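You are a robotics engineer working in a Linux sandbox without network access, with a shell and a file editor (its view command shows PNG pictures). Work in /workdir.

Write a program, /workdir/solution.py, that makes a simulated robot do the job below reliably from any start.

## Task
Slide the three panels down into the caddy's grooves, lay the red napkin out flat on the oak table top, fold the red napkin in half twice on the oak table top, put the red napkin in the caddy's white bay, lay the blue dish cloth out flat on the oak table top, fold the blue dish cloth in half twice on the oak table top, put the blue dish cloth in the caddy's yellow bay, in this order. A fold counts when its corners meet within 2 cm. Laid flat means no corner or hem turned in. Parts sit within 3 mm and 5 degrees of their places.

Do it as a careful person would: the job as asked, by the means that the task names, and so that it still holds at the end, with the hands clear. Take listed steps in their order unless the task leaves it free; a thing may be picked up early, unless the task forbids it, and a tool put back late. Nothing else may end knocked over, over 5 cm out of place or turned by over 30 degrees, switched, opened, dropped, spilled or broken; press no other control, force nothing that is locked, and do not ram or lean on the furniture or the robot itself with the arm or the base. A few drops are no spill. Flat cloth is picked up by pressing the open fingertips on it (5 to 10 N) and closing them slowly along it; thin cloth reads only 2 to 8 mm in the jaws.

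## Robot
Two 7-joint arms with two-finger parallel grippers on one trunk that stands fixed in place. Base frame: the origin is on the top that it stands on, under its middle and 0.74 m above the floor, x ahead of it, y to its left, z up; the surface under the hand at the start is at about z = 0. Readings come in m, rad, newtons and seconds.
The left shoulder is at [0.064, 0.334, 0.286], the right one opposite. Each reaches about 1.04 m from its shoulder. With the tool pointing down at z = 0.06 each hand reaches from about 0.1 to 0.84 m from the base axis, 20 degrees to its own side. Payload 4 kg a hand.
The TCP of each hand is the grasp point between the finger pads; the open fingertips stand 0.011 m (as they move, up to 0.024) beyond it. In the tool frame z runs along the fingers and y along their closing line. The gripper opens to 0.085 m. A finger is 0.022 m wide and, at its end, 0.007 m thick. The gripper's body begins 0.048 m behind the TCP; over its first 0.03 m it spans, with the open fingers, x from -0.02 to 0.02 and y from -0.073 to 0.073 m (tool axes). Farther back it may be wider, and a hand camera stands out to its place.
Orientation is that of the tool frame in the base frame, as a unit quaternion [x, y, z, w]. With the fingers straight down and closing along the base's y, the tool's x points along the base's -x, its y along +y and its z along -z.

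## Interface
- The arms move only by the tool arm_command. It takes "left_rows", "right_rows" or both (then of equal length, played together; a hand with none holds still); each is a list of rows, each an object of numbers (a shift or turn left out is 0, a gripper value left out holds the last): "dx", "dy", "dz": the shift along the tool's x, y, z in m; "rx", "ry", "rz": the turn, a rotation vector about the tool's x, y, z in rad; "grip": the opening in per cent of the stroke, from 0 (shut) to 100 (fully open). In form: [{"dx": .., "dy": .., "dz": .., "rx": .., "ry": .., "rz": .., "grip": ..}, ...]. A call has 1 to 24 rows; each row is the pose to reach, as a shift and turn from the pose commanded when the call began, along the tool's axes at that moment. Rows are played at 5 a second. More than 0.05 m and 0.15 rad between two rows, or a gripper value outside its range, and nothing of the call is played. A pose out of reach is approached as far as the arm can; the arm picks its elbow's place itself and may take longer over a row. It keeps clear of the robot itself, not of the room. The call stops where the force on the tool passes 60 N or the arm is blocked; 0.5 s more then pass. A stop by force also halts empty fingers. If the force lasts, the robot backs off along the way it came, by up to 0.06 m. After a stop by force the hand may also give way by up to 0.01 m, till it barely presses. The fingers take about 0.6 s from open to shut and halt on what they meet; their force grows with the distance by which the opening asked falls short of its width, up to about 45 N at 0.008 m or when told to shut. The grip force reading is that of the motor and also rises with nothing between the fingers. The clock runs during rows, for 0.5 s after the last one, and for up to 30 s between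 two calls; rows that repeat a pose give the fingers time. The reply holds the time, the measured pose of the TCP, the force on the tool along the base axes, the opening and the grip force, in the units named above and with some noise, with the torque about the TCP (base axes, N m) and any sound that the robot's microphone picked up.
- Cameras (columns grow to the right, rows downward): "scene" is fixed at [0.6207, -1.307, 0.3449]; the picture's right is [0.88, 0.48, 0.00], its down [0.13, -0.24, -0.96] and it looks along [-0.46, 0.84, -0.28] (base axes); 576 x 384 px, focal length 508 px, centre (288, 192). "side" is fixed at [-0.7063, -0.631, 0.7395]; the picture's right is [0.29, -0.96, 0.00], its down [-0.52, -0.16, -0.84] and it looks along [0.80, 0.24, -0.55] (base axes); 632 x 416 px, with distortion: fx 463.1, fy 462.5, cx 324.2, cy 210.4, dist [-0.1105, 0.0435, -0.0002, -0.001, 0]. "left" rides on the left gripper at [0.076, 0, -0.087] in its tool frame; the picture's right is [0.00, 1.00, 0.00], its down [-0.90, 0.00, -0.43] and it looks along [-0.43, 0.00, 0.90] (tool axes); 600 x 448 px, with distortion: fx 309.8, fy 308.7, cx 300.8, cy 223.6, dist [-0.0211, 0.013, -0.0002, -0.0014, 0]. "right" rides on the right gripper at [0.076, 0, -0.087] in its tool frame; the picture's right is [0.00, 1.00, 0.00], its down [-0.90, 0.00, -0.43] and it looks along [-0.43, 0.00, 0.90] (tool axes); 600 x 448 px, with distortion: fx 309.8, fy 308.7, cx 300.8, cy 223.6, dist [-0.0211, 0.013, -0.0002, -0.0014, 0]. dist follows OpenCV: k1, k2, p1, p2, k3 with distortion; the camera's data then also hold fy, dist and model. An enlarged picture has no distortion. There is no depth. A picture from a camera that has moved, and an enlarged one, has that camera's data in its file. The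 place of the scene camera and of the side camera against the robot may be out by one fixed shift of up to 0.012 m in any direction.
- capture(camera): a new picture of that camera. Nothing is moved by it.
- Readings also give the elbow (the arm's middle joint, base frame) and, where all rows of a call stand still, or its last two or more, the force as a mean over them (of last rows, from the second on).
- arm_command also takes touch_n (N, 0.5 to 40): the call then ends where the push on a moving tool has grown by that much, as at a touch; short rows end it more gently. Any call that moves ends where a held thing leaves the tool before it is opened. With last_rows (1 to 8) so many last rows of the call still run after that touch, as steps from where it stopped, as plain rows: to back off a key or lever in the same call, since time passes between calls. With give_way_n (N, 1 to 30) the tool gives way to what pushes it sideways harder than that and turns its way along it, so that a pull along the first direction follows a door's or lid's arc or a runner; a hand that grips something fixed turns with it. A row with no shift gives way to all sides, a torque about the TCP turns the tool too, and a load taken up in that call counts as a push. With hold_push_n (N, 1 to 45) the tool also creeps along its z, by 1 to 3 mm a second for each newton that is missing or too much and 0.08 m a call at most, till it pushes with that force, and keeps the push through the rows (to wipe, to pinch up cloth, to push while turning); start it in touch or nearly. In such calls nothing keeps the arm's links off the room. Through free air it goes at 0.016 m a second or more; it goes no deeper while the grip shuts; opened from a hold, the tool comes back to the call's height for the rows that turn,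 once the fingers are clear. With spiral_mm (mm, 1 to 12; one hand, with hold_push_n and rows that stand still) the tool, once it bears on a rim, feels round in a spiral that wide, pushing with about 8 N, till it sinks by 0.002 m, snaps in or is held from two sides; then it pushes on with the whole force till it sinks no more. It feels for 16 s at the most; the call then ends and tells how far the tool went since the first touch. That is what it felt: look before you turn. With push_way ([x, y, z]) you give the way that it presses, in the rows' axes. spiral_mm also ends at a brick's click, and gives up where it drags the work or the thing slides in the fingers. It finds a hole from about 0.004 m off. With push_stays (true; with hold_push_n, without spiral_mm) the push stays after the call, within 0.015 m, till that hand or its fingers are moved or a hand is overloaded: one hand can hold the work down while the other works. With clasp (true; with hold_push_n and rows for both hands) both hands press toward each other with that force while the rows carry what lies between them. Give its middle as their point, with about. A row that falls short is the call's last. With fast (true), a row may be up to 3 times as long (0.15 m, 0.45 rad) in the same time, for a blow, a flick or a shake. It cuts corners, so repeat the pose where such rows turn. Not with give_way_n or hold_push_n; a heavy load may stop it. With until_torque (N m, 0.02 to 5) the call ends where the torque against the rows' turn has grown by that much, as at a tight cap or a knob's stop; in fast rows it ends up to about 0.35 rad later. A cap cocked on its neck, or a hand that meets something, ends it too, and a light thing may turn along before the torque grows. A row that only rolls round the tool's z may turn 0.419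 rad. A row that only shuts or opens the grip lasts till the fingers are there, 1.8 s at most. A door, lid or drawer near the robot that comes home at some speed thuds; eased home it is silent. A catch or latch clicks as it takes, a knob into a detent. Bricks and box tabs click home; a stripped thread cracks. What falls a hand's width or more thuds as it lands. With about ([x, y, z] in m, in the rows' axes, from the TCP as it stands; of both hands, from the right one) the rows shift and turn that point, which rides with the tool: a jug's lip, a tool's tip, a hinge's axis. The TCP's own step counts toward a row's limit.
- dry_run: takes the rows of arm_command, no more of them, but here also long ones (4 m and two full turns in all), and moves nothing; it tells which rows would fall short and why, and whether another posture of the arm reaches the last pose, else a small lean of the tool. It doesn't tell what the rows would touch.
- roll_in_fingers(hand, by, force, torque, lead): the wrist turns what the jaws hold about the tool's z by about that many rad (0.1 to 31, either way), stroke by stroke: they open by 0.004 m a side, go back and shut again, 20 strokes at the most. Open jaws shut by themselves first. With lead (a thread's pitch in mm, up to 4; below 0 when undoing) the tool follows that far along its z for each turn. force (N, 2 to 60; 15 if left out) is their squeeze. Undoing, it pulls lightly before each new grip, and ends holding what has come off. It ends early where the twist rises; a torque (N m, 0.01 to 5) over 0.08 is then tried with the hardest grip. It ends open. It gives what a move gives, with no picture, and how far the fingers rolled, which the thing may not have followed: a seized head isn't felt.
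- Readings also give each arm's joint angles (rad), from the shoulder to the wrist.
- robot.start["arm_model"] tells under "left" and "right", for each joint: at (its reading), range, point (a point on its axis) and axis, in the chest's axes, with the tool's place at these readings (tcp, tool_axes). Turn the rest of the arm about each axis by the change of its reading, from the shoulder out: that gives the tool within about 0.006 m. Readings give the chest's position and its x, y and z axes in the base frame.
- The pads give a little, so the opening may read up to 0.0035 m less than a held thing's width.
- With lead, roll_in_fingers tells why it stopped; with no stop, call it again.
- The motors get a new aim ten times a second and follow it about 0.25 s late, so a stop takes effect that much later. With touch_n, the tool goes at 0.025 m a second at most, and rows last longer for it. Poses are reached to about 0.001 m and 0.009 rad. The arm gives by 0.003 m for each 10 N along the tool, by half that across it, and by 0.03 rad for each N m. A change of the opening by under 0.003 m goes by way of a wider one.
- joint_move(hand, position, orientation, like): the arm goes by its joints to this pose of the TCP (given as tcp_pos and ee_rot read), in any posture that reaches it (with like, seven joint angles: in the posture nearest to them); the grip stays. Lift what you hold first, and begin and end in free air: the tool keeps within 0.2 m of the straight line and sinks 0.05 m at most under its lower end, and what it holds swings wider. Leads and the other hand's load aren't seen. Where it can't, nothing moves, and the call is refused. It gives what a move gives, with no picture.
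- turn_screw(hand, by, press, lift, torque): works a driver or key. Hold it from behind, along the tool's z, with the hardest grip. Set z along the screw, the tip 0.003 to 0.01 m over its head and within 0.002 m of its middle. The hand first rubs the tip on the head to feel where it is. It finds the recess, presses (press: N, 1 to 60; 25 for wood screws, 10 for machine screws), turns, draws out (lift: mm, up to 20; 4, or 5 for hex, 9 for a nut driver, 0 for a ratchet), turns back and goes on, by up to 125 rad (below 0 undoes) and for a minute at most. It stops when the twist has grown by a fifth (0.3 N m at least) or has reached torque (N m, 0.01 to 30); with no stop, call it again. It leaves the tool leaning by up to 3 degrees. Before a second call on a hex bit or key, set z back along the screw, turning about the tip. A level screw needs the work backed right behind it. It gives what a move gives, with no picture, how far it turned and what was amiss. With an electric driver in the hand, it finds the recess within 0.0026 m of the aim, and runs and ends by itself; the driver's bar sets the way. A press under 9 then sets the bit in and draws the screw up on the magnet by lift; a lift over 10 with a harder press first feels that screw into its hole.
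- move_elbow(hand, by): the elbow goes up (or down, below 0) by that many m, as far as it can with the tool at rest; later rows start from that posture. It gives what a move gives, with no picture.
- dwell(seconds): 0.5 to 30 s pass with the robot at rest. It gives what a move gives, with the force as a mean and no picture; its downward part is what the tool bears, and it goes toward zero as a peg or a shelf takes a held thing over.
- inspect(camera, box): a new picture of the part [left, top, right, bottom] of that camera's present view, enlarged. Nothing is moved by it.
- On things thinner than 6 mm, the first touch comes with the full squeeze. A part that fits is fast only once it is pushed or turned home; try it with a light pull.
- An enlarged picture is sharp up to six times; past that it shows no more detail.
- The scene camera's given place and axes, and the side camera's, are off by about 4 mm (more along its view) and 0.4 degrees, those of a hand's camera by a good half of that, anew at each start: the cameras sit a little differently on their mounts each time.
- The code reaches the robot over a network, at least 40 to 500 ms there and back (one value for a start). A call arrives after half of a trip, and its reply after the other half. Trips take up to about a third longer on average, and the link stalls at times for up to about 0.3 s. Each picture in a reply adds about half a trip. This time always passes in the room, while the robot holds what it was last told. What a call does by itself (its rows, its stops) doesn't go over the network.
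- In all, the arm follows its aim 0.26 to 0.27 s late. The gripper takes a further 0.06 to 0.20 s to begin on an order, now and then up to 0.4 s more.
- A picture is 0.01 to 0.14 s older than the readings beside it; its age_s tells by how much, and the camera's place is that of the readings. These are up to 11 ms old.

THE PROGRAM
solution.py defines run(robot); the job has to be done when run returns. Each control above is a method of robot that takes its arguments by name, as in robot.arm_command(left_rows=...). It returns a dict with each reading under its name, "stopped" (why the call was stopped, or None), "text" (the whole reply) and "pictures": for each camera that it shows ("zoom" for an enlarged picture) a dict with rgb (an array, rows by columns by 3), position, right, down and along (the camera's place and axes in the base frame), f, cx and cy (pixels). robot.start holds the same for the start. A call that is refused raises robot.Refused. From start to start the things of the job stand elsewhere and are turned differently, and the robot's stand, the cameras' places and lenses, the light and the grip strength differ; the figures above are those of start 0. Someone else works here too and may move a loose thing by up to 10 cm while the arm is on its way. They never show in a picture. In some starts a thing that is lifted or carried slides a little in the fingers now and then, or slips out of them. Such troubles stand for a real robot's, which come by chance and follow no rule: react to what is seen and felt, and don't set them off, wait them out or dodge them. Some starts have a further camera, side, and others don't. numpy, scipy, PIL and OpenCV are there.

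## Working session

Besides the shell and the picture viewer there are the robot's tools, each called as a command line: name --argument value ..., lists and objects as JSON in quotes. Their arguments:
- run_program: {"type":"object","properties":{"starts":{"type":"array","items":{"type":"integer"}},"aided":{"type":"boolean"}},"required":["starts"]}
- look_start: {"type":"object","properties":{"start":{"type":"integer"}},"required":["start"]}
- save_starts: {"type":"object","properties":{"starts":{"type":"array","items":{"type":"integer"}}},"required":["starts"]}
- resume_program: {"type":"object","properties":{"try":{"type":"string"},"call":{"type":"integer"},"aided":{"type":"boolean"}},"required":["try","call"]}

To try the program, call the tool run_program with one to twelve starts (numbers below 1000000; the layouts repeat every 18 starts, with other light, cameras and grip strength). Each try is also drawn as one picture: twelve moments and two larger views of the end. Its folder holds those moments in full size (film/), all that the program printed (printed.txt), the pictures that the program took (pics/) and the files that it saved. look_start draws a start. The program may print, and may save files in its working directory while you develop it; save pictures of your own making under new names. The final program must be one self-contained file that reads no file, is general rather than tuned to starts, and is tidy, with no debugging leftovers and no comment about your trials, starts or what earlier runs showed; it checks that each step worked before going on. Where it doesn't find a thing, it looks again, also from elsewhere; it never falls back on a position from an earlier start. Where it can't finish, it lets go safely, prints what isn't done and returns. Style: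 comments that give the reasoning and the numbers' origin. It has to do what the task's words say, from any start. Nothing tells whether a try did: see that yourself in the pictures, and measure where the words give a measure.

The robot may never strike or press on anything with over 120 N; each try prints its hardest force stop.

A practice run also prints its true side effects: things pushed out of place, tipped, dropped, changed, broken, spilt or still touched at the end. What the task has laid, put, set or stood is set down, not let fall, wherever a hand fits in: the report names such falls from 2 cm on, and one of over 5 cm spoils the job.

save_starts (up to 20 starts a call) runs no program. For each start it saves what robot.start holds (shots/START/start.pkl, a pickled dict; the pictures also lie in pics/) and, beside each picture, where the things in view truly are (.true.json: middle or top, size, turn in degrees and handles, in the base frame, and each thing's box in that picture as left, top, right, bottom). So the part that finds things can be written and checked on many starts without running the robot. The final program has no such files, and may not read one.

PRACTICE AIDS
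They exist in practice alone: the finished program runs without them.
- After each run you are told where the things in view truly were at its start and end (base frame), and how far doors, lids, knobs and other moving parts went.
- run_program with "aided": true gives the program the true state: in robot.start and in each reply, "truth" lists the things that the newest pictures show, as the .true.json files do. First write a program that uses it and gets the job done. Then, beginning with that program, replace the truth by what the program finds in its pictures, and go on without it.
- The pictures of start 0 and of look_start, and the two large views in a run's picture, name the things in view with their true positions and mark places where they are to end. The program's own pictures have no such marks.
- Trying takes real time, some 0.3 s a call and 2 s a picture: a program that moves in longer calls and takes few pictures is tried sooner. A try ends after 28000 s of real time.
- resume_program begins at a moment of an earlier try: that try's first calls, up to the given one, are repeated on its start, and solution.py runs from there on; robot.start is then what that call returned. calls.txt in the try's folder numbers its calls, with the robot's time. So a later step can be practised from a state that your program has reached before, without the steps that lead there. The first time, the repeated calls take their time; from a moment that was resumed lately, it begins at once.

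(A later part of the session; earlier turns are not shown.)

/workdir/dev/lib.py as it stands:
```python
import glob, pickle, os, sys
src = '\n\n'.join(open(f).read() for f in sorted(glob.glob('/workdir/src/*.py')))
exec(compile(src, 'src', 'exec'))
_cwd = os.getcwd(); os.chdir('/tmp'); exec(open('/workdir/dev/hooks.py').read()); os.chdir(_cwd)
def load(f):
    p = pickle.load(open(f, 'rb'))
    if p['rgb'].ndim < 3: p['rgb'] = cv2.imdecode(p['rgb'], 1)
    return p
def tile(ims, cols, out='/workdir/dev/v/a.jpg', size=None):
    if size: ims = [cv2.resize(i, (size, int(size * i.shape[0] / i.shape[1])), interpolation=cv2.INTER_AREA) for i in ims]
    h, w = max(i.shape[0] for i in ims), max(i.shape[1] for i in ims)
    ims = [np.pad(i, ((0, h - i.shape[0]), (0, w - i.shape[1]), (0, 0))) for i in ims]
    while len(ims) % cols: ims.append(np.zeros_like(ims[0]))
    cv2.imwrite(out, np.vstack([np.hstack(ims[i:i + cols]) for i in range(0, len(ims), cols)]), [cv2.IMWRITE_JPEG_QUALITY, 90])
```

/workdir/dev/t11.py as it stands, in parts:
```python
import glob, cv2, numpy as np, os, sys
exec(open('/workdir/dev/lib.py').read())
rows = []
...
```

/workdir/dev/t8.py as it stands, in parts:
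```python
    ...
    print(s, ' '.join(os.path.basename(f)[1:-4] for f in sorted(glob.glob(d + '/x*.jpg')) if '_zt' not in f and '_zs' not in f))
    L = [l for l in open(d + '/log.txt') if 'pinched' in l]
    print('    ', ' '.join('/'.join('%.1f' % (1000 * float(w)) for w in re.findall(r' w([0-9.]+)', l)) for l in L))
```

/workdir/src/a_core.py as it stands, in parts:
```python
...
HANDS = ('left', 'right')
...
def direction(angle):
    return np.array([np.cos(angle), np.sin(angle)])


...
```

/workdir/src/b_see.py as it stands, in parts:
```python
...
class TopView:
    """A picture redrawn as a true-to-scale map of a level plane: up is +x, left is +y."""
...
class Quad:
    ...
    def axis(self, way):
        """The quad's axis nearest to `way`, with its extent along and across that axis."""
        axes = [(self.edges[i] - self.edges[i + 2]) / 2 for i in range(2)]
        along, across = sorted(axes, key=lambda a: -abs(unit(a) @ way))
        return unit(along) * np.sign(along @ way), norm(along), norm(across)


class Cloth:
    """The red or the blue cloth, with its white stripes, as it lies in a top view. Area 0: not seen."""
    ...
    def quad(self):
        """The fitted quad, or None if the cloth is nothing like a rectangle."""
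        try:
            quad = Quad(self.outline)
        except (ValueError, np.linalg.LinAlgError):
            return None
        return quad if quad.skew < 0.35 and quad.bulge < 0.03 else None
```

View /workdir/dev/v/a.jpg

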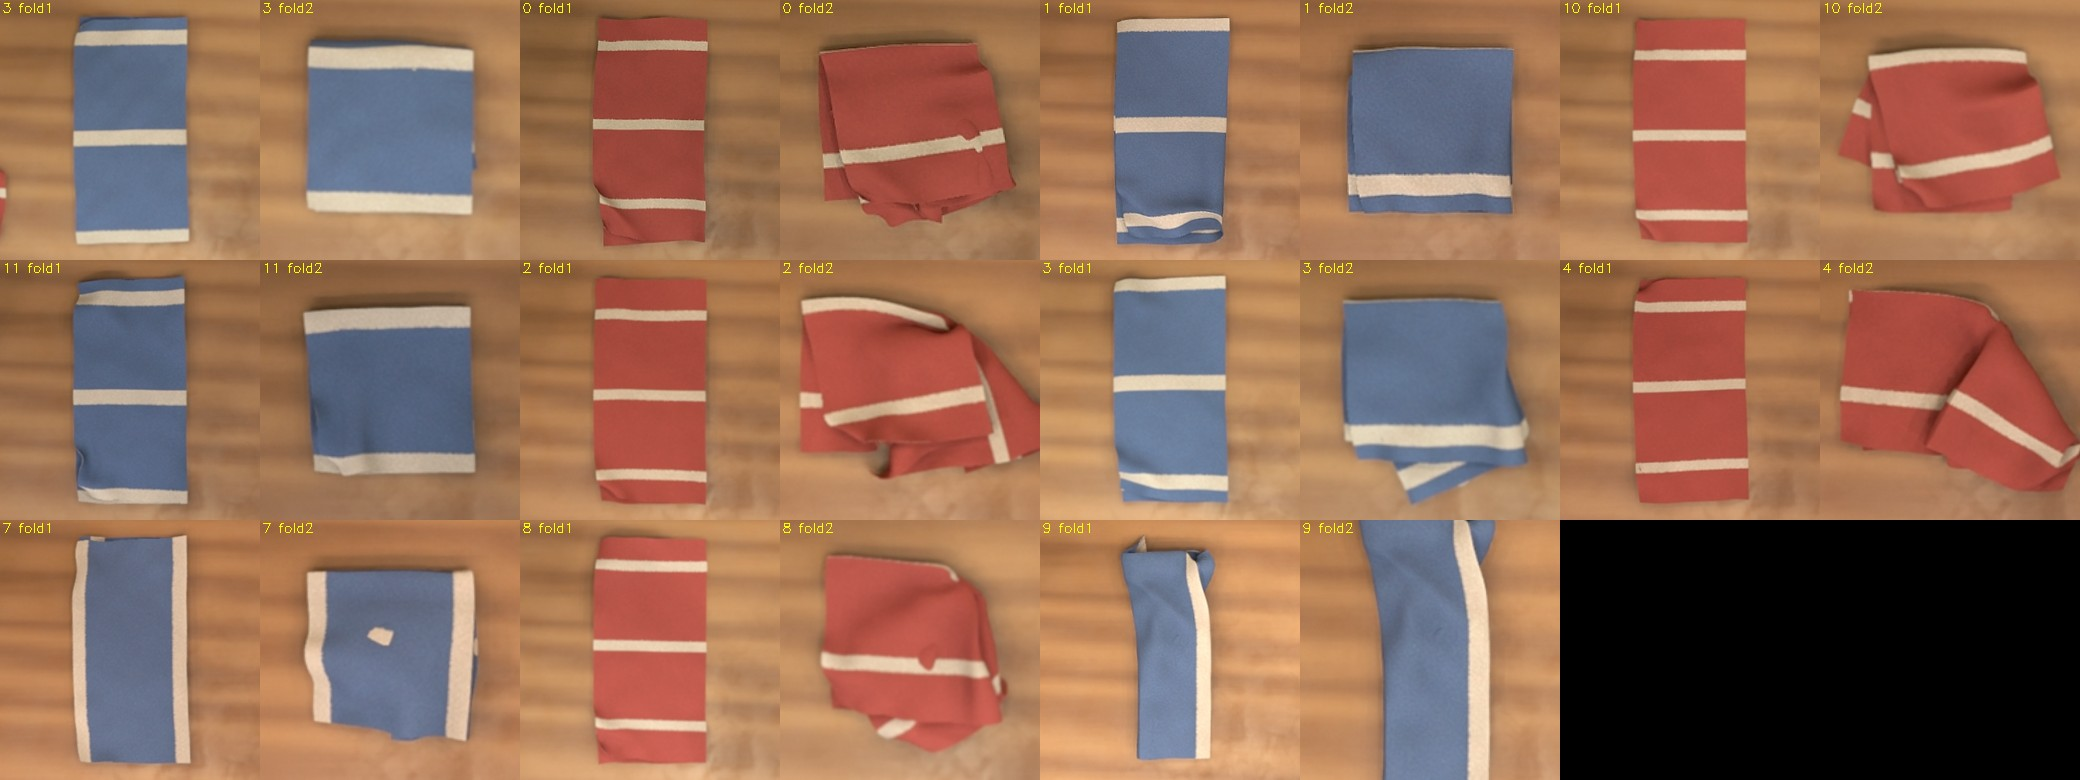

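```bash
cd /workdir; python3 - <<'E'
import glob,cv2,numpy as np,re
exec(open('/workdir/dev/lib.py').read())
ims=[]
for d in sorted(glob.glob('runs/01[23]_*')):
    L=[l.split('RESULT ')[1].split() for l in open(d+'/log.txt') if 'RESULT' in l]
    P=sorted(glob.glob(d+'/p*_flip.pkl')); X_=sorted(glob.glob(d+'/x*'))
    fl=[i for i,l in enumerate(L) if l[0].startswith('flip')]
    taut=[l for l in open(d+'/log.txt') if 'taut' in l or 'RESULT flip' in l]
    ways=[float(re.search(r'l \[([-0-9.]+)',taut[i-1]).group(1))<0.4 if 'taut' in taut[i-1] else None for i,l in enumerate(taut) if 'RESULT flip' in l]
    for i,p,w in zip(fl,P,ways):
        if i+1>=len(L) or not L[i+1][0].startswith('iron') or 'None' in L[i+1] or 'None' in L[i]: continue
        n=int(p.split('/')[-1][1:4]); last=L[i+2] if i+2<len(L) and L[i+2][0]=='ironZ' else L[i+1]
        if int(L[i][1][1:])<700: continue
        for c in range(4):
            if int(L[i][2+c])<14: continue
            f=[x for x in X_ if 'zc%dpre'%c in x and 0<int(x.split('/')[-1][1:4])-n<=4]
            if not f: continue
            held=(c in (1,2))==w
            if int(last[2+c])>12 :
                im=cv2.resize(cv2.imread(f[0]),(240,180)); im=(255*(im/255.)**0.75).astype(np.uint8)
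                cv2.putText(im,'%s %s %s %s %s>%s'%(d[14:],L[i][0][4:],'held' if held else 'free',L[i+1][0][4:],L[i][2+c],last[2+c]),(2,12),0,0.45,(0,255,255),1); ims.append((L[i+1][0],im))
tile([i for _,i in sorted(ims,key=lambda x:x[0],reverse=True)],7)
E
grep -h -B1 -A1 "arms would meet" runs/012_start1/log.txt | cut -c1-200; grep -h -B1 "fell short" runs/012_start[49]/log.txt | cut -c1-250; tail -8 runs/013_start15/log.txt | cut -c1-200
```

```text
#51 t=128 taut real=338 l [0.228, 0.115, 0.343] w0.0022 F[-0.4, -0.7, -0.5] | r [0.231, -0.116, 0.342] w0.0015 F[-0.2, 0.7, -0.1]
#52 t=132 TROUBLE the arms would meet
#52 t=132  real=357 l [0.526, 0.114, 0.032] w0.0022 F[1.1, 0.7, 0.0] | r [0.524, -0.116, 0.029] w0.0015 F[-0.7, -0.4, 0.7]
#166 t=375 ['left hand out of reach, approached as far as the arm can: row 14 (row 14: joint 1 at its end (1 is at the shoulder); short by 0.015 m and 0.14 rad)']
#166 t=375 TROUBLE a hand fell short
--
#157 t=365 ['left hand out of reach, approached as far as the arm can: row 12 (row 12: the arm would meet the other arm; short by 0.006 m and 0.07 rad)']
#157 t=365 TROUBLE a hand fell short
#112 t=269 down gap 0.050 real=799 l [0.545, 0.017, 0.022] w0.0505 F[-0.1, 0.4, 1.0] | r [0.575, -0.218, 0.023] w0.0502 F[0.0, -0.9, -0.4]
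#113 t=276 pinched real=837 l [0.546, 0.01, 0.026] w0.0086 F[0.3, -5.3, 6.1] | r [0.575, -0.214, 0.025] w0.0019 F[-3.0, 3.9, 6.6]
#115 t=283 taut real=871 l [0.59, 0.085, 0.341] w0.0019 F[0.9, -2.4, -0.3] | r [0.59, -0.162, 0.341] w0.0019 F[-0.2, 2.1, -0.9]
#120 t=297 RESULT flipplain A744 7 23 2 12
#126 t=306 pressed real=938 l [0.38, 0.38, 0.3] w0.0856 F[0.0, -0.1, -0.1] | r [0.499, -0.175, 0.019] w0.0663 F[0.5, -0.3, 4.1]
#131 t=317 pressed real=978 l [0.282, 0.064, 0.022] w0.0436 F[0.9, -0.6, 3.6] | r [0.402, -0.379, 0.301] w0.0865 F[-0.1, -0.2, -0.3]
#135 t=323 RESULT ironP A511 None
#135 t=323 END real=1001
```

View /workdir/dev/v/a.jpg

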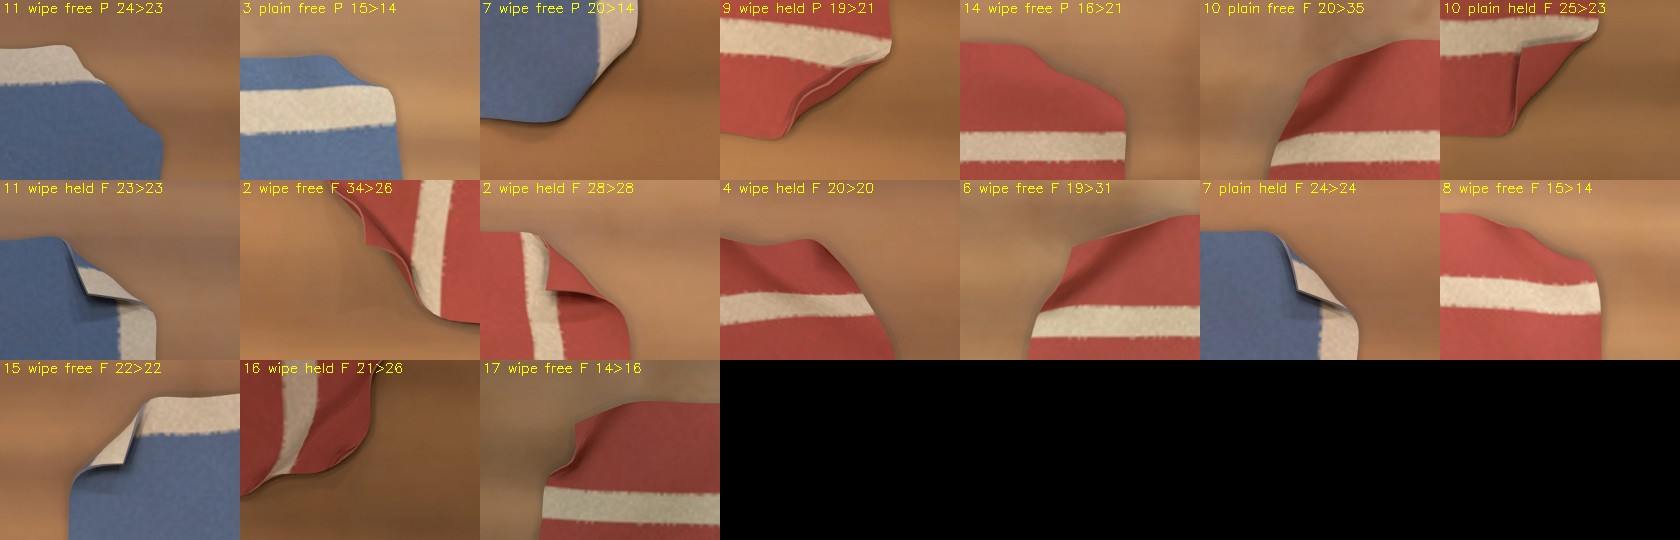

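```bash
cd /workdir; python3 - <<'E'
import glob,cv2,numpy as np,re
exec(open('/workdir/dev/lib.py').read())
s=pickle.load(open('shots/0/start.pkl','rb'))
for h in HANDS:
    m=s['arm_model'][h]; J=m['joints'] if 'joints' in m else m
    print(h,[np.round(j['range'],2).tolist() for j in J], np.round(J[0]['axis'],2))
for d in sorted(glob.glob('runs/01[23]_*')):
    out=[]
    for f in sorted(glob.glob(d+'/p*iron*.pkl')):
        p=load(f); v=TopView(p,p['position'],0.24); c=max((Cloth(v,k) for k in('red','blue')),key=lambda c:c.area); q=c.quad()
        if q is None or c.area<0.073: continue
        w=cv2.GaussianBlur(c.white.astype(np.float32),(0,0),3); z=((cv2.Sobel(w,cv2.CV_32F,0,1)+1j*cv2.Sobel(w,cv2.CV_32F,1,0))**2*(c.depth>0.008)).sum()
        n=direction(np.angle(z)/2); u,a,b=q.axis(n)
        out.append('%s %.0fx%.0f b%.0f f%.3f'%('x' if abs(n[1])>0.7 else 'y',1000*a,1000*b,1000*q.bulge,c.area/a/b))
    print(d[14:],' | '.join(out))
E
```

```text
Traceback (most recent call last):
  File "<stdin>", line 6, in <module>
TypeError: string indices must be integers, not 'str'
```

```bash
cd /workdir && ls && wc -l src/*.py dev/*.py
```

```text
dev
pics
runs
shots
solution.py
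src
start0
   270 src/a_core.py
   173 src/b_see.py
   207 src/d_cloth.py
   126 dev/base0.py
    19 dev/build.py
   253 dev/cloth0.py
    27 dev/exp1.py
   199 dev/exp10.py
    64 dev/exp2.py
    29 dev/exp3.py
    15 dev/exp4.py
   104 dev/exp5.py
   120 dev/exp6.py
   131 dev/exp7.py
   105 dev/exp8.py
   129 dev/exp9.py
    13 dev/grid.py
    48 dev/hooks.py
    14 dev/lib.py
    41 dev/mock.py
    17 dev/sheet.py
    14 dev/t1.py
    13 dev/t10.py
    14 dev/t11.py
    10 dev/t2.py
     9 dev/t3.py
    14 dev/t4.py
    17 dev/t5.py
    13 dev/t6.py
    16 dev/t7.py
     7 dev/t8.py
    13 dev/t9.py
  2244 total
```

```bash
cd /workdir && cat src/a_core.py
```

```text
import cv2
import numpy as np
from scipy.optimize import least_squares
from scipy.spatial.transform import Rotation

# ---------------------------------------------------------------------------------------------
# Geometry. Metres, radians and newtons, in the base frame.
# ---------------------------------------------------------------------------------------------

HANDS = ('left', 'right')
OTHER = {'left': 'right', 'right': 'left'}
SIDE = {'left': 1, 'right': -1}
BASE = {'left': np.array([0.06, 0.33]), 'right': np.array([0.06, -0.33])}    # the arms' first axes
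SHOULDER_Z, UPPER_ARM, FOREARM, HAND = 0.286, 0.42, 0.314, 0.31              # from the arm model
CAMERA = np.array([0.076, 0.0, -0.087])      # the hand camera in the tool frame
TIP = 0.025                                  # TCP height at which half-shut fingertips touch the table
STROKE = 0.085
EMPTY = 0.0005                               # shut jaws read up to 0.3 mm, one layer of cloth 0.7 mm
WALL_X = 0.70                                # a wall stands behind the table's far edge
CRUISE = 0.17                                # TCP height that clears everything on the table
UPRIGHT = np.zeros(2)


class Trouble(Exception):
    """A move did not go as planned; the step that asked for it lets go and looks again."""


class GiveUp(Exception):
    """A step has used up its attempts."""


def unit(v):
    v = np.asarray(v, float)
    return v / (np.linalg.norm(v) + 1e-12)


def norm(v):
    return float(np.linalg.norm(v))


def perp(v):
    return np.array([-v[1], v[0]])


def heading(v):
    return float(np.arctan2(v[1], v[0]))


def direction(angle):
    return np.array([np.cos(angle), np.sin(angle)])


def wrap(angle, period=2 * np.pi):
    return (angle + period / 2) % period - period / 2


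def turned(v, angle):
    return np.cos(angle) * np.asarray(v) + np.sin(angle) * perp(v)


def at(xy, z):
    return np.array([xy[0], xy[1], z], float)


class Pose:
    """A hand's pose: TCP, yaw, lean and jaw opening (None holds the last one).

    At yaw 0 the jaws close along y and the camera is on the -x side. The lean is a level vector
    that points the way the wrist is tipped; its length is the angle from the vertical."""

    def __init__(self, p, yaw, lean=UPRIGHT, gap=None):
        self.p, self.yaw, self.lean, self.gap = np.array(p, float), yaw, np.array(lean, float), gap

    @property
    def R(self):
        tip = Rotation.from_rotvec(at(perp(self.lean), 0)) * Rotation.from_rotvec([0, 0, self.yaw])
        return tip.as_matrix() @ np.diag([-1.0, 1.0, -1.0])

    def but(self, xy=None, z=None, shift=(0, 0), rise=0.0, **changes):
        p = at(self.p if xy is None else xy, self.p[2] if z is None else z) + at(shift, rise)
        return Pose(**{'p': p, 'yaw': self.yaw, 'lean': self.lean, 'gap': self.gap, **changes})

    def toward(self, other, f):
        return Pose(self.p + f * (other.p - self.p), self.yaw + f * (other.yaw - self.yaw),
                    self.lean + f * (other.lean - self.lean), other.gap)


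def finger_length(gap):
    """How far the fingertips stand beyond the TCP: they swing on 57 mm links, back by 13 mm when open."""
    return 0.0245 - 0.057 * (1 - np.sqrt(1 - (gap / 0.114 - 0.09) ** 2))


def wrist(pose):
    return pose.p - HAND * pose.R[:, 2]


def yaw_range(hand, pose):
    """The last joint has one turn of travel, which ends where the camera faces the arm's base."""
    bearing = heading(wrist(pose)[:2] - BASE[hand])
    return bearing + 0.17, bearing + 2 * np.pi - 0.17


def reachable(hand, pose, slack=0.0):
    """The elbow's range keeps the wrist 0.25 to 0.72 m from the shoulder; 1 cm is kept in hand."""
    low, high = yaw_range(hand, pose)
    far = max(wrist(pose)[0] + 0.06, (pose.p + pose.R @ CAMERA)[0] + 0.04)
    span = norm(wrist(pose) - at(BASE[hand], SHOULDER_Z))
    return 0.26 < span < 0.71 and low - slack <= pose.yaw <= high + slack and far < WALL_X


def yaws_for(hand, xy, closing, lean=UPRIGHT, z=TIP):
    """The yaws at which the hand can stand at xy with its jaws closing along the given line."""
    yaws = heading(closing) + np.pi / 2 + np.pi * np.arange(-3, 4)
    return [yaw for yaw in yaws if reachable(hand, Pose(at(xy, z), yaw, lean))]


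# Spheres (x, y, z, radius; tool frame) round fingers, knuckles, wrist and camera housing.
HAND_BALLS = np.array([
    [0, 0.03, -0.005, 0.02], [0, -0.03, -0.005, 0.02], [0, 0.047, -0.06, 0.027], [0, -0.047, -0.06, 0.027],
    [0, 0, -0.1, 0.045], [0, 0, -0.15, 0.047], [0, 0, -0.2, 0.047], [0, 0, -0.25, 0.047], [0, 0, -0.31, 0.06],
    [0.078, 0, -0.095, 0.04], [0.055, 0.028, -0.165, 0.027], [0.055, -0.028, -0.165, 0.027]])


def arm_balls(hand, pose):
    """Spheres along a whole arm, with the elbow up as the arm carries it."""
    shoulder, w = at(BASE[hand], SHOULDER_Z), wrist(pose)
    span, u = norm(w - shoulder), unit(w - shoulder)
    along = np.clip((UPPER_ARM ** 2 - FOREARM ** 2 + span ** 2) / (2 * span), -UPPER_ARM, UPPER_ARM)
    elbow = shoulder + along * u + np.sqrt(UPPER_ARM ** 2 - along ** 2) * unit([0, 0, 1] - u[2] * u)
    t = np.linspace(0, 1, 7)[1:, None]
    centres = np.vstack([pose.p + HAND_BALLS[:, :3] @ pose.R.T, w + (elbow - w) * t, elbow + (shoulder - elbow) * t])
    return centres, np.r_[HAND_BALLS[:, 3], [0.048] * 12]


def clearance(poses):
    """The least distance between the two arms. The robot's own guard leaves out the hand cameras."""
    (a, ra), (b, rb) = (arm_balls(hand, poses[hand]) for hand in HANDS)
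    return (np.linalg.norm(a[:, None] - b[None], axis=2) - ra[:, None] - rb[None]).min()


# ---------------------------------------------------------------------------------------------
# Moving the arms
# ---------------------------------------------------------------------------------------------

PARKED = {'left': Pose([0.38, 0.38, 0.3], 1.25 * np.pi, gap=STROKE),
          'right': Pose([0.40, -0.38, 0.3], 0.75 * np.pi, gap=STROKE)}


class Arms:
    """Turns waypoints in the base frame into arm_command rows and keeps the latest readings."""

    def __init__(self, robot):
        self.robot, self.reading = robot, robot.start

    def call(self, control, **arguments):
        try:
            reply = getattr(self.robot, control)(**arguments)
        except self.robot.Refused as refusal:
            raise Trouble('%s refused: %s' % (control, refusal))
        if 'left_tcp_pos' in reply:
            self.reading = reply
        dev_call(self, control, reply)  #DEV
        return reply

    def width(self, hand):
        return self.reading[hand + '_gripper_width']

    def force(self, hand):
        return np.array(self.reading.get(hand + '_mean force', self.reading[hand + '_ft_force']), float)

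    def frame(self, hand):
        return np.array(self.reading[hand + '_tcp_pos'], float), Rotation.from_quat(self.reading[hand + '_ee_rot']).as_matrix()

    def pose(self, hand):
        p, R = self.frame(hand)
        pose = Pose(p, 0.0, unit(-R[:2, 2]) * np.arccos(np.clip(-R[2, 2], -1, 1)))
        yaw = -Rotation.from_matrix(pose.R.T @ R).as_rotvec()[2]
        # The last joint's reading tells which of the yaws a full turn apart this one is.
        rough = heading(wrist(pose)[:2] - BASE[hand]) + np.pi - SIDE[hand] * self.reading[hand + '_joint angles'][6]
        return pose.but(yaw=rough + wrap(yaw - rough))

    def poses(self):
        return {hand: self.pose(hand) for hand in HANDS}

    @staticmethod
    def rows_between(start, ways, step):
        """Cuts waypoints (a pose or a list for each hand) into rows within the 0.05 m, 0.15 rad limit."""
        ways = {hand: way if isinstance(way, list) else [way] for hand, way in ways.items()}
        rows, now = [], start
        for k in range(max(map(len, ways.values()))):
            goal = {hand: way[min(k, len(way) - 1)] for hand, way in ways.items()}
            count = max(max(norm(g.p - now[h].p) / step, np.hypot(g.yaw - now[h].yaw, norm(g.lean - now[h].lean)) / 0.13)
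                        for h, g in goal.items())
            count = max(1, int(np.ceil(count)))
            rows += [{h: now[h].toward(g, i / count) for h, g in goal.items()} for i in range(1, count + 1)]
            now = goal
        return rows

    @staticmethod
    def keeps_apart(start, rows, room):
        """True if the arms stay that far apart, or at least come no nearer than they start."""
        room = min(room, clearance(start) - 0.003)
        return all(clearance({**start, **row}) >= room for row in rows)

    def move(self, ways, step=0.04, **options):
        """Plays the waypoints at `step` metres a row (5 rows a second). Returns True if a touch ended it."""
        rows = self.rows_between(self.poses(), ways, step)
        if not self.keeps_apart(self.poses(), rows, 0.005):
            raise Trouble('the arms would meet')
        while rows:
            part = rows[:int(np.ceil(len(rows) / np.ceil(len(rows) / 24)))]
            holding = [hand for hand in HANDS if EMPTY < self.width(hand) < 0.03]
            commands = {hand + '_rows': [self.row(hand, row[hand]) for row in part] for hand in ways}
            stopped = self.call('arm_command', **commands, **options)['stopped']
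            off = [max(norm(self.pose(hand).p - row[hand].p) for hand in ways) for row in part]
            if stopped and 'as much as was asked' in stopped:
                return True
            if stopped and 'left the tool' in stopped and all(self.width(hand) > EMPTY for hand in holding):
                rows = rows[int(np.argmin(off)) + 1:]    # a loop of cloth has only slid down to one layer
            elif stopped or (off[-1] > 0.015 and 'hold_push_n' not in options):
                raise Trouble(stopped or 'a hand fell short')
            else:
                rows = rows[len(part):]
        return False

    def row(self, hand, pose):
        p, R = self.frame(hand)
        values = np.r_[R.T @ (pose.p - p), Rotation.from_matrix(R.T @ pose.R).as_rotvec()]
        row = dict(zip(('dx', 'dy', 'dz', 'rx', 'ry', 'rz'), map(float, values)))
        if pose.gap is not None:
            row['grip'] = float(np.clip(100 * pose.gap / STROKE, 0, 100))
        return row

    def travel(self, goals):
        """Takes the hands up, across and to their goals, in the first order that keeps the arms apart."""
        now = self.poses()
        up = {h: now[h].but(z=max(now[h].p[2], CRUISE)) for h in HANDS}
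        over = {h: g.but(z=max(g.p[2], CRUISE)) for h, g in goals.items()}
        over = {**up, **over}
        aside = {h: PARKED[h].but(yaw=up[h].yaw, gap=None) for h in HANDS}
        swung = {h: PARKED[h].but(yaw=over[h].yaw, gap=None) for h in HANDS}
        plans = [[over]]
        for first in HANDS:
            second = OTHER[first]
            plans.append([{first: over[first], second: up[second]}, over])
            plans.append([{first: up[first], second: aside[second]}, {first: over[first], second: swung[second]}, over])
        plans += [[aside, swung, {first: over[first], OTHER[first]: swung[OTHER[first]]}, over] for first in HANDS]
        ends = [{**over, **goals}] if any(g.p[2] < CRUISE for g in goals.values()) else []
        lift = [up] if any(now[h].p[2] < CRUISE - 0.005 for h in HANDS) else []
        room = min(0.03, clearance({**over, **goals}) - 0.003)
        options = []
        for plan in plans:
            ways = {h: [stage[h] for stage in lift + plan + ends] for h in HANDS}
            rows = self.rows_between(now, ways, 0.045)
            if self.keeps_apart(now, rows, room):
                options.append((len(rows), ways))
                if plan is plans[0]:
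                    break
        if not options and clearance(now) < 0.04:
            away = 0.03 * unit((now['left'].p - now['right'].p)[:2])
            self.move({h: now[h].but(shift=SIDE[h] * away, rise=0.02) for h in HANDS}, step=0.02)
            return self.travel(goals)
        if not options:
            raise Trouble('no way past the other arm')
        self.move(min(options, key=lambda option: option[0])[1], step=0.045)

    def picture(self, camera, box=None):
        if box is None:
            return self.call('capture', camera=camera)['pictures'][camera]
        return self.call('inspect', camera=camera, box=[int(v) for v in box])['pictures']['zoom']
```

```bash
cd /workdir && cat src/b_see.py
```

```text
# ---------------------------------------------------------------------------------------------
# Pictures
# ---------------------------------------------------------------------------------------------

def project(picture, points):
    """Base-frame points to pixels, with (0, 0) at the middle of the first pixel."""
    rays = np.asarray(points, float) - picture['position']
    depth = np.maximum(rays @ picture['along'], 1e-3)
    x, y = rays @ picture['right'] / depth, rays @ picture['down'] / depth
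    if picture.get('dist') is not None:
        k1, k2, p1, p2, k3 = picture['dist']
        r2 = np.minimum(x * x + y * y, 3.0)
        gain = 1 + r2 * (k1 + r2 * (k2 + r2 * k3))
        x, y = x * gain + 2 * p1 * x * y + p2 * (r2 + 2 * x * x), y * gain + p1 * (r2 + 2 * y * y) + 2 * p2 * x * y
    return np.stack([picture['cx'] + picture['f'] * x, picture['cy'] + picture.get('fy', picture['f']) * y], -1) - 0.5


def disc(radius):
    return cv2.getStructuringElement(cv2.MORPH_ELLIPSE, (2 * radius + 1, 2 * radius + 1))


def opened(mask, radius):
    return cv2.morphologyEx(mask.astype(np.uint8), cv2.MORPH_OPEN, disc(radius))


class TopView:
    """A picture redrawn as a true-to-scale map of a level plane: up is +x, left is +y."""

    def __init__(self, picture, centre, half, z=0.002, scale=0.001):
        self.centre, self.scale, self.size = np.array(centre[:2], float), scale, int(2 * half / scale)
        rows, columns = np.mgrid[:self.size, :self.size]
        xy = self.place(np.stack([columns, rows], -1))
        uv = project(picture, np.dstack([xy, np.full(rows.shape, z)])).astype(np.float32)
        height, width = picture['rgb'].shape[:2]
        self.seen = (uv[..., 0] > 1) & (uv[..., 0] < width - 2) & (uv[..., 1] > 1) & (uv[..., 1] < height - 2)
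        self.rgb = cv2.remap(picture['rgb'], uv[..., 0], uv[..., 1], cv2.INTER_LINEAR)

    def place(self, pixel):
        return self.centre - (np.asarray(pixel, float)[..., ::-1] - (self.size - 1) / 2) * self.scale

    def pixel(self, place):
        return ((self.centre - np.asarray(place)[..., :2]) / self.scale + (self.size - 1) / 2)[..., ::-1]

    def sample(self, image, place):
        uv = np.clip(np.round(self.pixel(place)).astype(int), 0, self.size - 1)
        return image[uv[..., 1], uv[..., 0]]


def tints(rgb, seen):
    """log(R/G), log(G/B) and brightness, each against the oak, which takes out light and colour cast."""
    smooth = cv2.GaussianBlur(rgb.astype(np.float32), (0, 0), 0.8) + 4
    rg, gb, light = np.log(smooth[..., 0] / smooth[..., 1]), np.log(smooth[..., 1] / smooth[..., 2]), smooth.mean(2)
    oak = seen & (gb > 0.36) & (gb < 1.0) & (rg > 0.12) & (rg < 0.75)
    usual = [np.median(v[oak]) for v in (rg, gb, light)] if oak.sum() > 200 else [0.43, 0.6, 110]
    return rg - usual[0], gb - usual[1], light / usual[2]


class Tip:
    """A point of a cloth's outline. Quality, 0 to 1, tells how much it looks like a true corner."""

    def __init__(self, p, inward, quality):
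        self.p, self.inward, self.quality = p, inward, quality


class Quad:
    """Four straight lines fitted to an outline, and how the outline departs from them."""

    def __init__(self, outline):
        box = cv2.boxPoints(cv2.minAreaRect((outline * 1000).astype(np.float32))).astype(float) / 1000
        box = box[np.argsort([heading(p - box.mean(0)) for p in box])]
        normals, offsets, self.bulge = [], [], 0.0
        for a, b in zip(box, np.roll(box, -1, 0)):
            u, length = unit(b - a), norm(b - a)
            along, depth = (outline - a) @ u, (outline - a) @ perp(u)
            side = (np.abs(along / length - 0.5) < 0.35) & (depth < 0.4 * min(norm(box[1] - box[0]), norm(box[2] - box[1])))
            if side.sum() < 10:
                raise ValueError('not four-sided')
            along, depth = along[side], depth[side]
            weight = np.ones(len(along))
            for _ in range(8):      # reweighting lets a turned-in corner drop out of the fit
                slope, level = np.polyfit(along, depth, 1, w=weight)
                error = depth - level - slope * along
                weight = 1 / (1 + (error / 0.003) ** 2)
            self.bulge = max(self.bulge, np.abs(error[np.abs(along / length - 0.5) < 0.22]).max(initial=0))
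            normals.append(perp(unit(u + slope * perp(u))))
            offsets.append(normals[-1] @ (a + level * perp(u)))
        self.corners = np.array([np.linalg.solve([normals[i - 1], normals[i]], [offsets[i - 1], offsets[i]]) for i in range(4)])
        self.inward = np.array([unit(normals[i - 1] + normals[i]) for i in range(4)])
        self.skew = max(abs(normals[i - 1] @ normals[i]) for i in range(4))
        # How far the cloth stops short of each corner, measured along the diagonal.
        self.missing = np.array([((outline - c) @ d).min() for c, d in zip(self.corners, self.inward)])
        self.edges = np.roll(self.corners, -1, 0) - self.corners
        self.sides = np.linalg.norm(self.edges, axis=1)
        self.centre = self.corners.mean(0)

    def axis(self, way):
        """The quad's axis nearest to `way`, with its extent along and across that axis."""
        axes = [(self.edges[i] - self.edges[i + 2]) / 2 for i in range(2)]
        along, across = sorted(axes, key=lambda a: -abs(unit(a) @ way))
        return unit(along) * np.sign(along @ way), norm(along), norm(across)


class Cloth:
    """The red or the blue cloth, with its white stripes, as it lies in a top view. Area 0: not seen."""

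    def __init__(self, view, colour):
        self.view, self.area = view, 0.0
        rg, gb, light = tints(view.rgb, view.seen)
        dyed = ((rg - gb > 0.45) & (rg > 0.15)) if colour == 'red' else ((gb < -0.65) & (rg < -0.4))
        dyed = opened(dyed & view.seen, 1)
        # White counts only within a stripe's width (18 mm) of the dye.
        near = cv2.dilate(opened(dyed, 2), disc(round(0.018 / view.scale))) > 0
        white = near & view.seen & (gb < -0.22) & (light > 0.45)
        both = cv2.morphologyEx((dyed | white).astype(np.uint8), cv2.MORPH_CLOSE, disc(1))
        both = cv2.morphologyEx(both, cv2.MORPH_OPEN, np.ones((2, 2), np.uint8), anchor=(0, 0)) | dyed
        contours = cv2.findContours(both, cv2.RETR_EXTERNAL, cv2.CHAIN_APPROX_NONE)[0]
        contour = max(contours, key=cv2.contourArea, default=None)
        if contour is None or cv2.contourArea(contour) * view.scale ** 2 < 0.002:
            return
        self.mask = cv2.drawContours(np.zeros_like(both), [contour], -1, 1, -1)
        self.white = white & (dyed == 0) & (self.mask > 0)
        self.area = self.mask.sum() * view.scale ** 2
        self.depth = cv2.distanceTransform(self.mask, cv2.DIST_L2, 5) * view.scale
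        self.cut_off = bool((np.pad(cv2.dilate(self.mask, disc(2)), 1, 'edge') > 0)[~np.pad(view.seen, 1)].any())
        self.points = view.place(np.argwhere(self.mask[::4, ::4])[:, ::-1] * 4)
        self.centre = self.points.mean(0)
        ring = view.place(np.vstack([contour[:, 0], contour[:1, 0]]))
        run = np.r_[0, np.cumsum(np.linalg.norm(np.diff(ring, axis=0), axis=1))]
        self.outline = np.stack([np.interp(np.arange(0, run[-1], 0.001), run, ring[:, k]) for k in range(2)], 1)
        if self.bends(8).sum() < 0:
            self.outline = self.outline[::-1]      # counter-clockwise, a point each millimetre

    def bends(self, reach):
        """The outline's turning angle at each point, between chords of `reach` millimetres."""
        a, b = self.outline - np.roll(self.outline, reach, 0), np.roll(self.outline, -reach, 0) - self.outline
        return np.arctan2(a[:, 0] * b[:, 1] - a[:, 1] * b[:, 0], (a * b).sum(1))

    def creases(self):
        """0 to 1 for each pixel: the shading that a flap's edge, a pleat or a bunch leaves on the dye."""
        shade = np.log(cv2.GaussianBlur(self.view.rgb.max(2).astype(np.float32), (0, 0), 1.5) + 8)
        slope = np.hypot(cv2.Sobel(shade, cv2.CV_32F, 1, 0), cv2.Sobel(shade, cv2.CV_32F, 0, 1)) / 8
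        plain = (self.depth > 0.005) & (cv2.dilate(self.white.astype(np.uint8), disc(5)) == 0)
        return np.clip((slope - 0.006) / 0.01, 0, 1) * plain

    def tips(self):
        """The outline's points. A true corner is a smooth right angle with the stripes along one side."""
        middle, wide = self.bends(22), self.bends(45)
        creases = self.view.sample(self.creases(), self.points)
        stripes = cv2.GaussianBlur(self.white.astype(np.float32), (0, 0), 3)
        slope = cv2.Sobel(stripes, cv2.CV_32F, 0, 1) + 1j * cv2.Sobel(stripes, cv2.CV_32F, 1, 0)
        slope = self.view.sample(slope * (self.depth > 0.008), self.points)
        count, taken, tips = len(wide), [], []
        for i in np.argsort(-(middle + wide)):
            if middle[i] + wide[i] < 1.2 or any(abs(wrap(i - j, count)) < 45 for j in taken):
                continue
            p = self.outline[i]
            inward = unit(unit(self.outline[(i + 40) % count] - p) + unit(self.outline[i - 40] - p))
            distance = np.linalg.norm(self.points - p, axis=1)
            close = slope[distance < 0.11]
            # Fourth powers make both sides of a right angle alike: 1 if the stripes run along one of them.
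            aligned = -np.real((close ** 4).sum() * np.exp(-4j * heading(inward))) / ((np.abs(close) ** 4).sum() + 1e-6)
            quality = np.exp(-((wide[i] - 1.5) / 0.6) ** 2 - creases[distance < 0.07].mean() / 0.15)
            taken.append(i)
            tips.append(Tip(p, inward, quality * (0.7 + 0.3 * aligned)))
        return tips

    def quad(self):
        """The fitted quad, or None if the cloth is nothing like a rectangle."""
        try:
            quad = Quad(self.outline)
        except (ValueError, np.linalg.LinAlgError):
            return None
        return quad if quad.skew < 0.35 and quad.bulge < 0.03 else None
```

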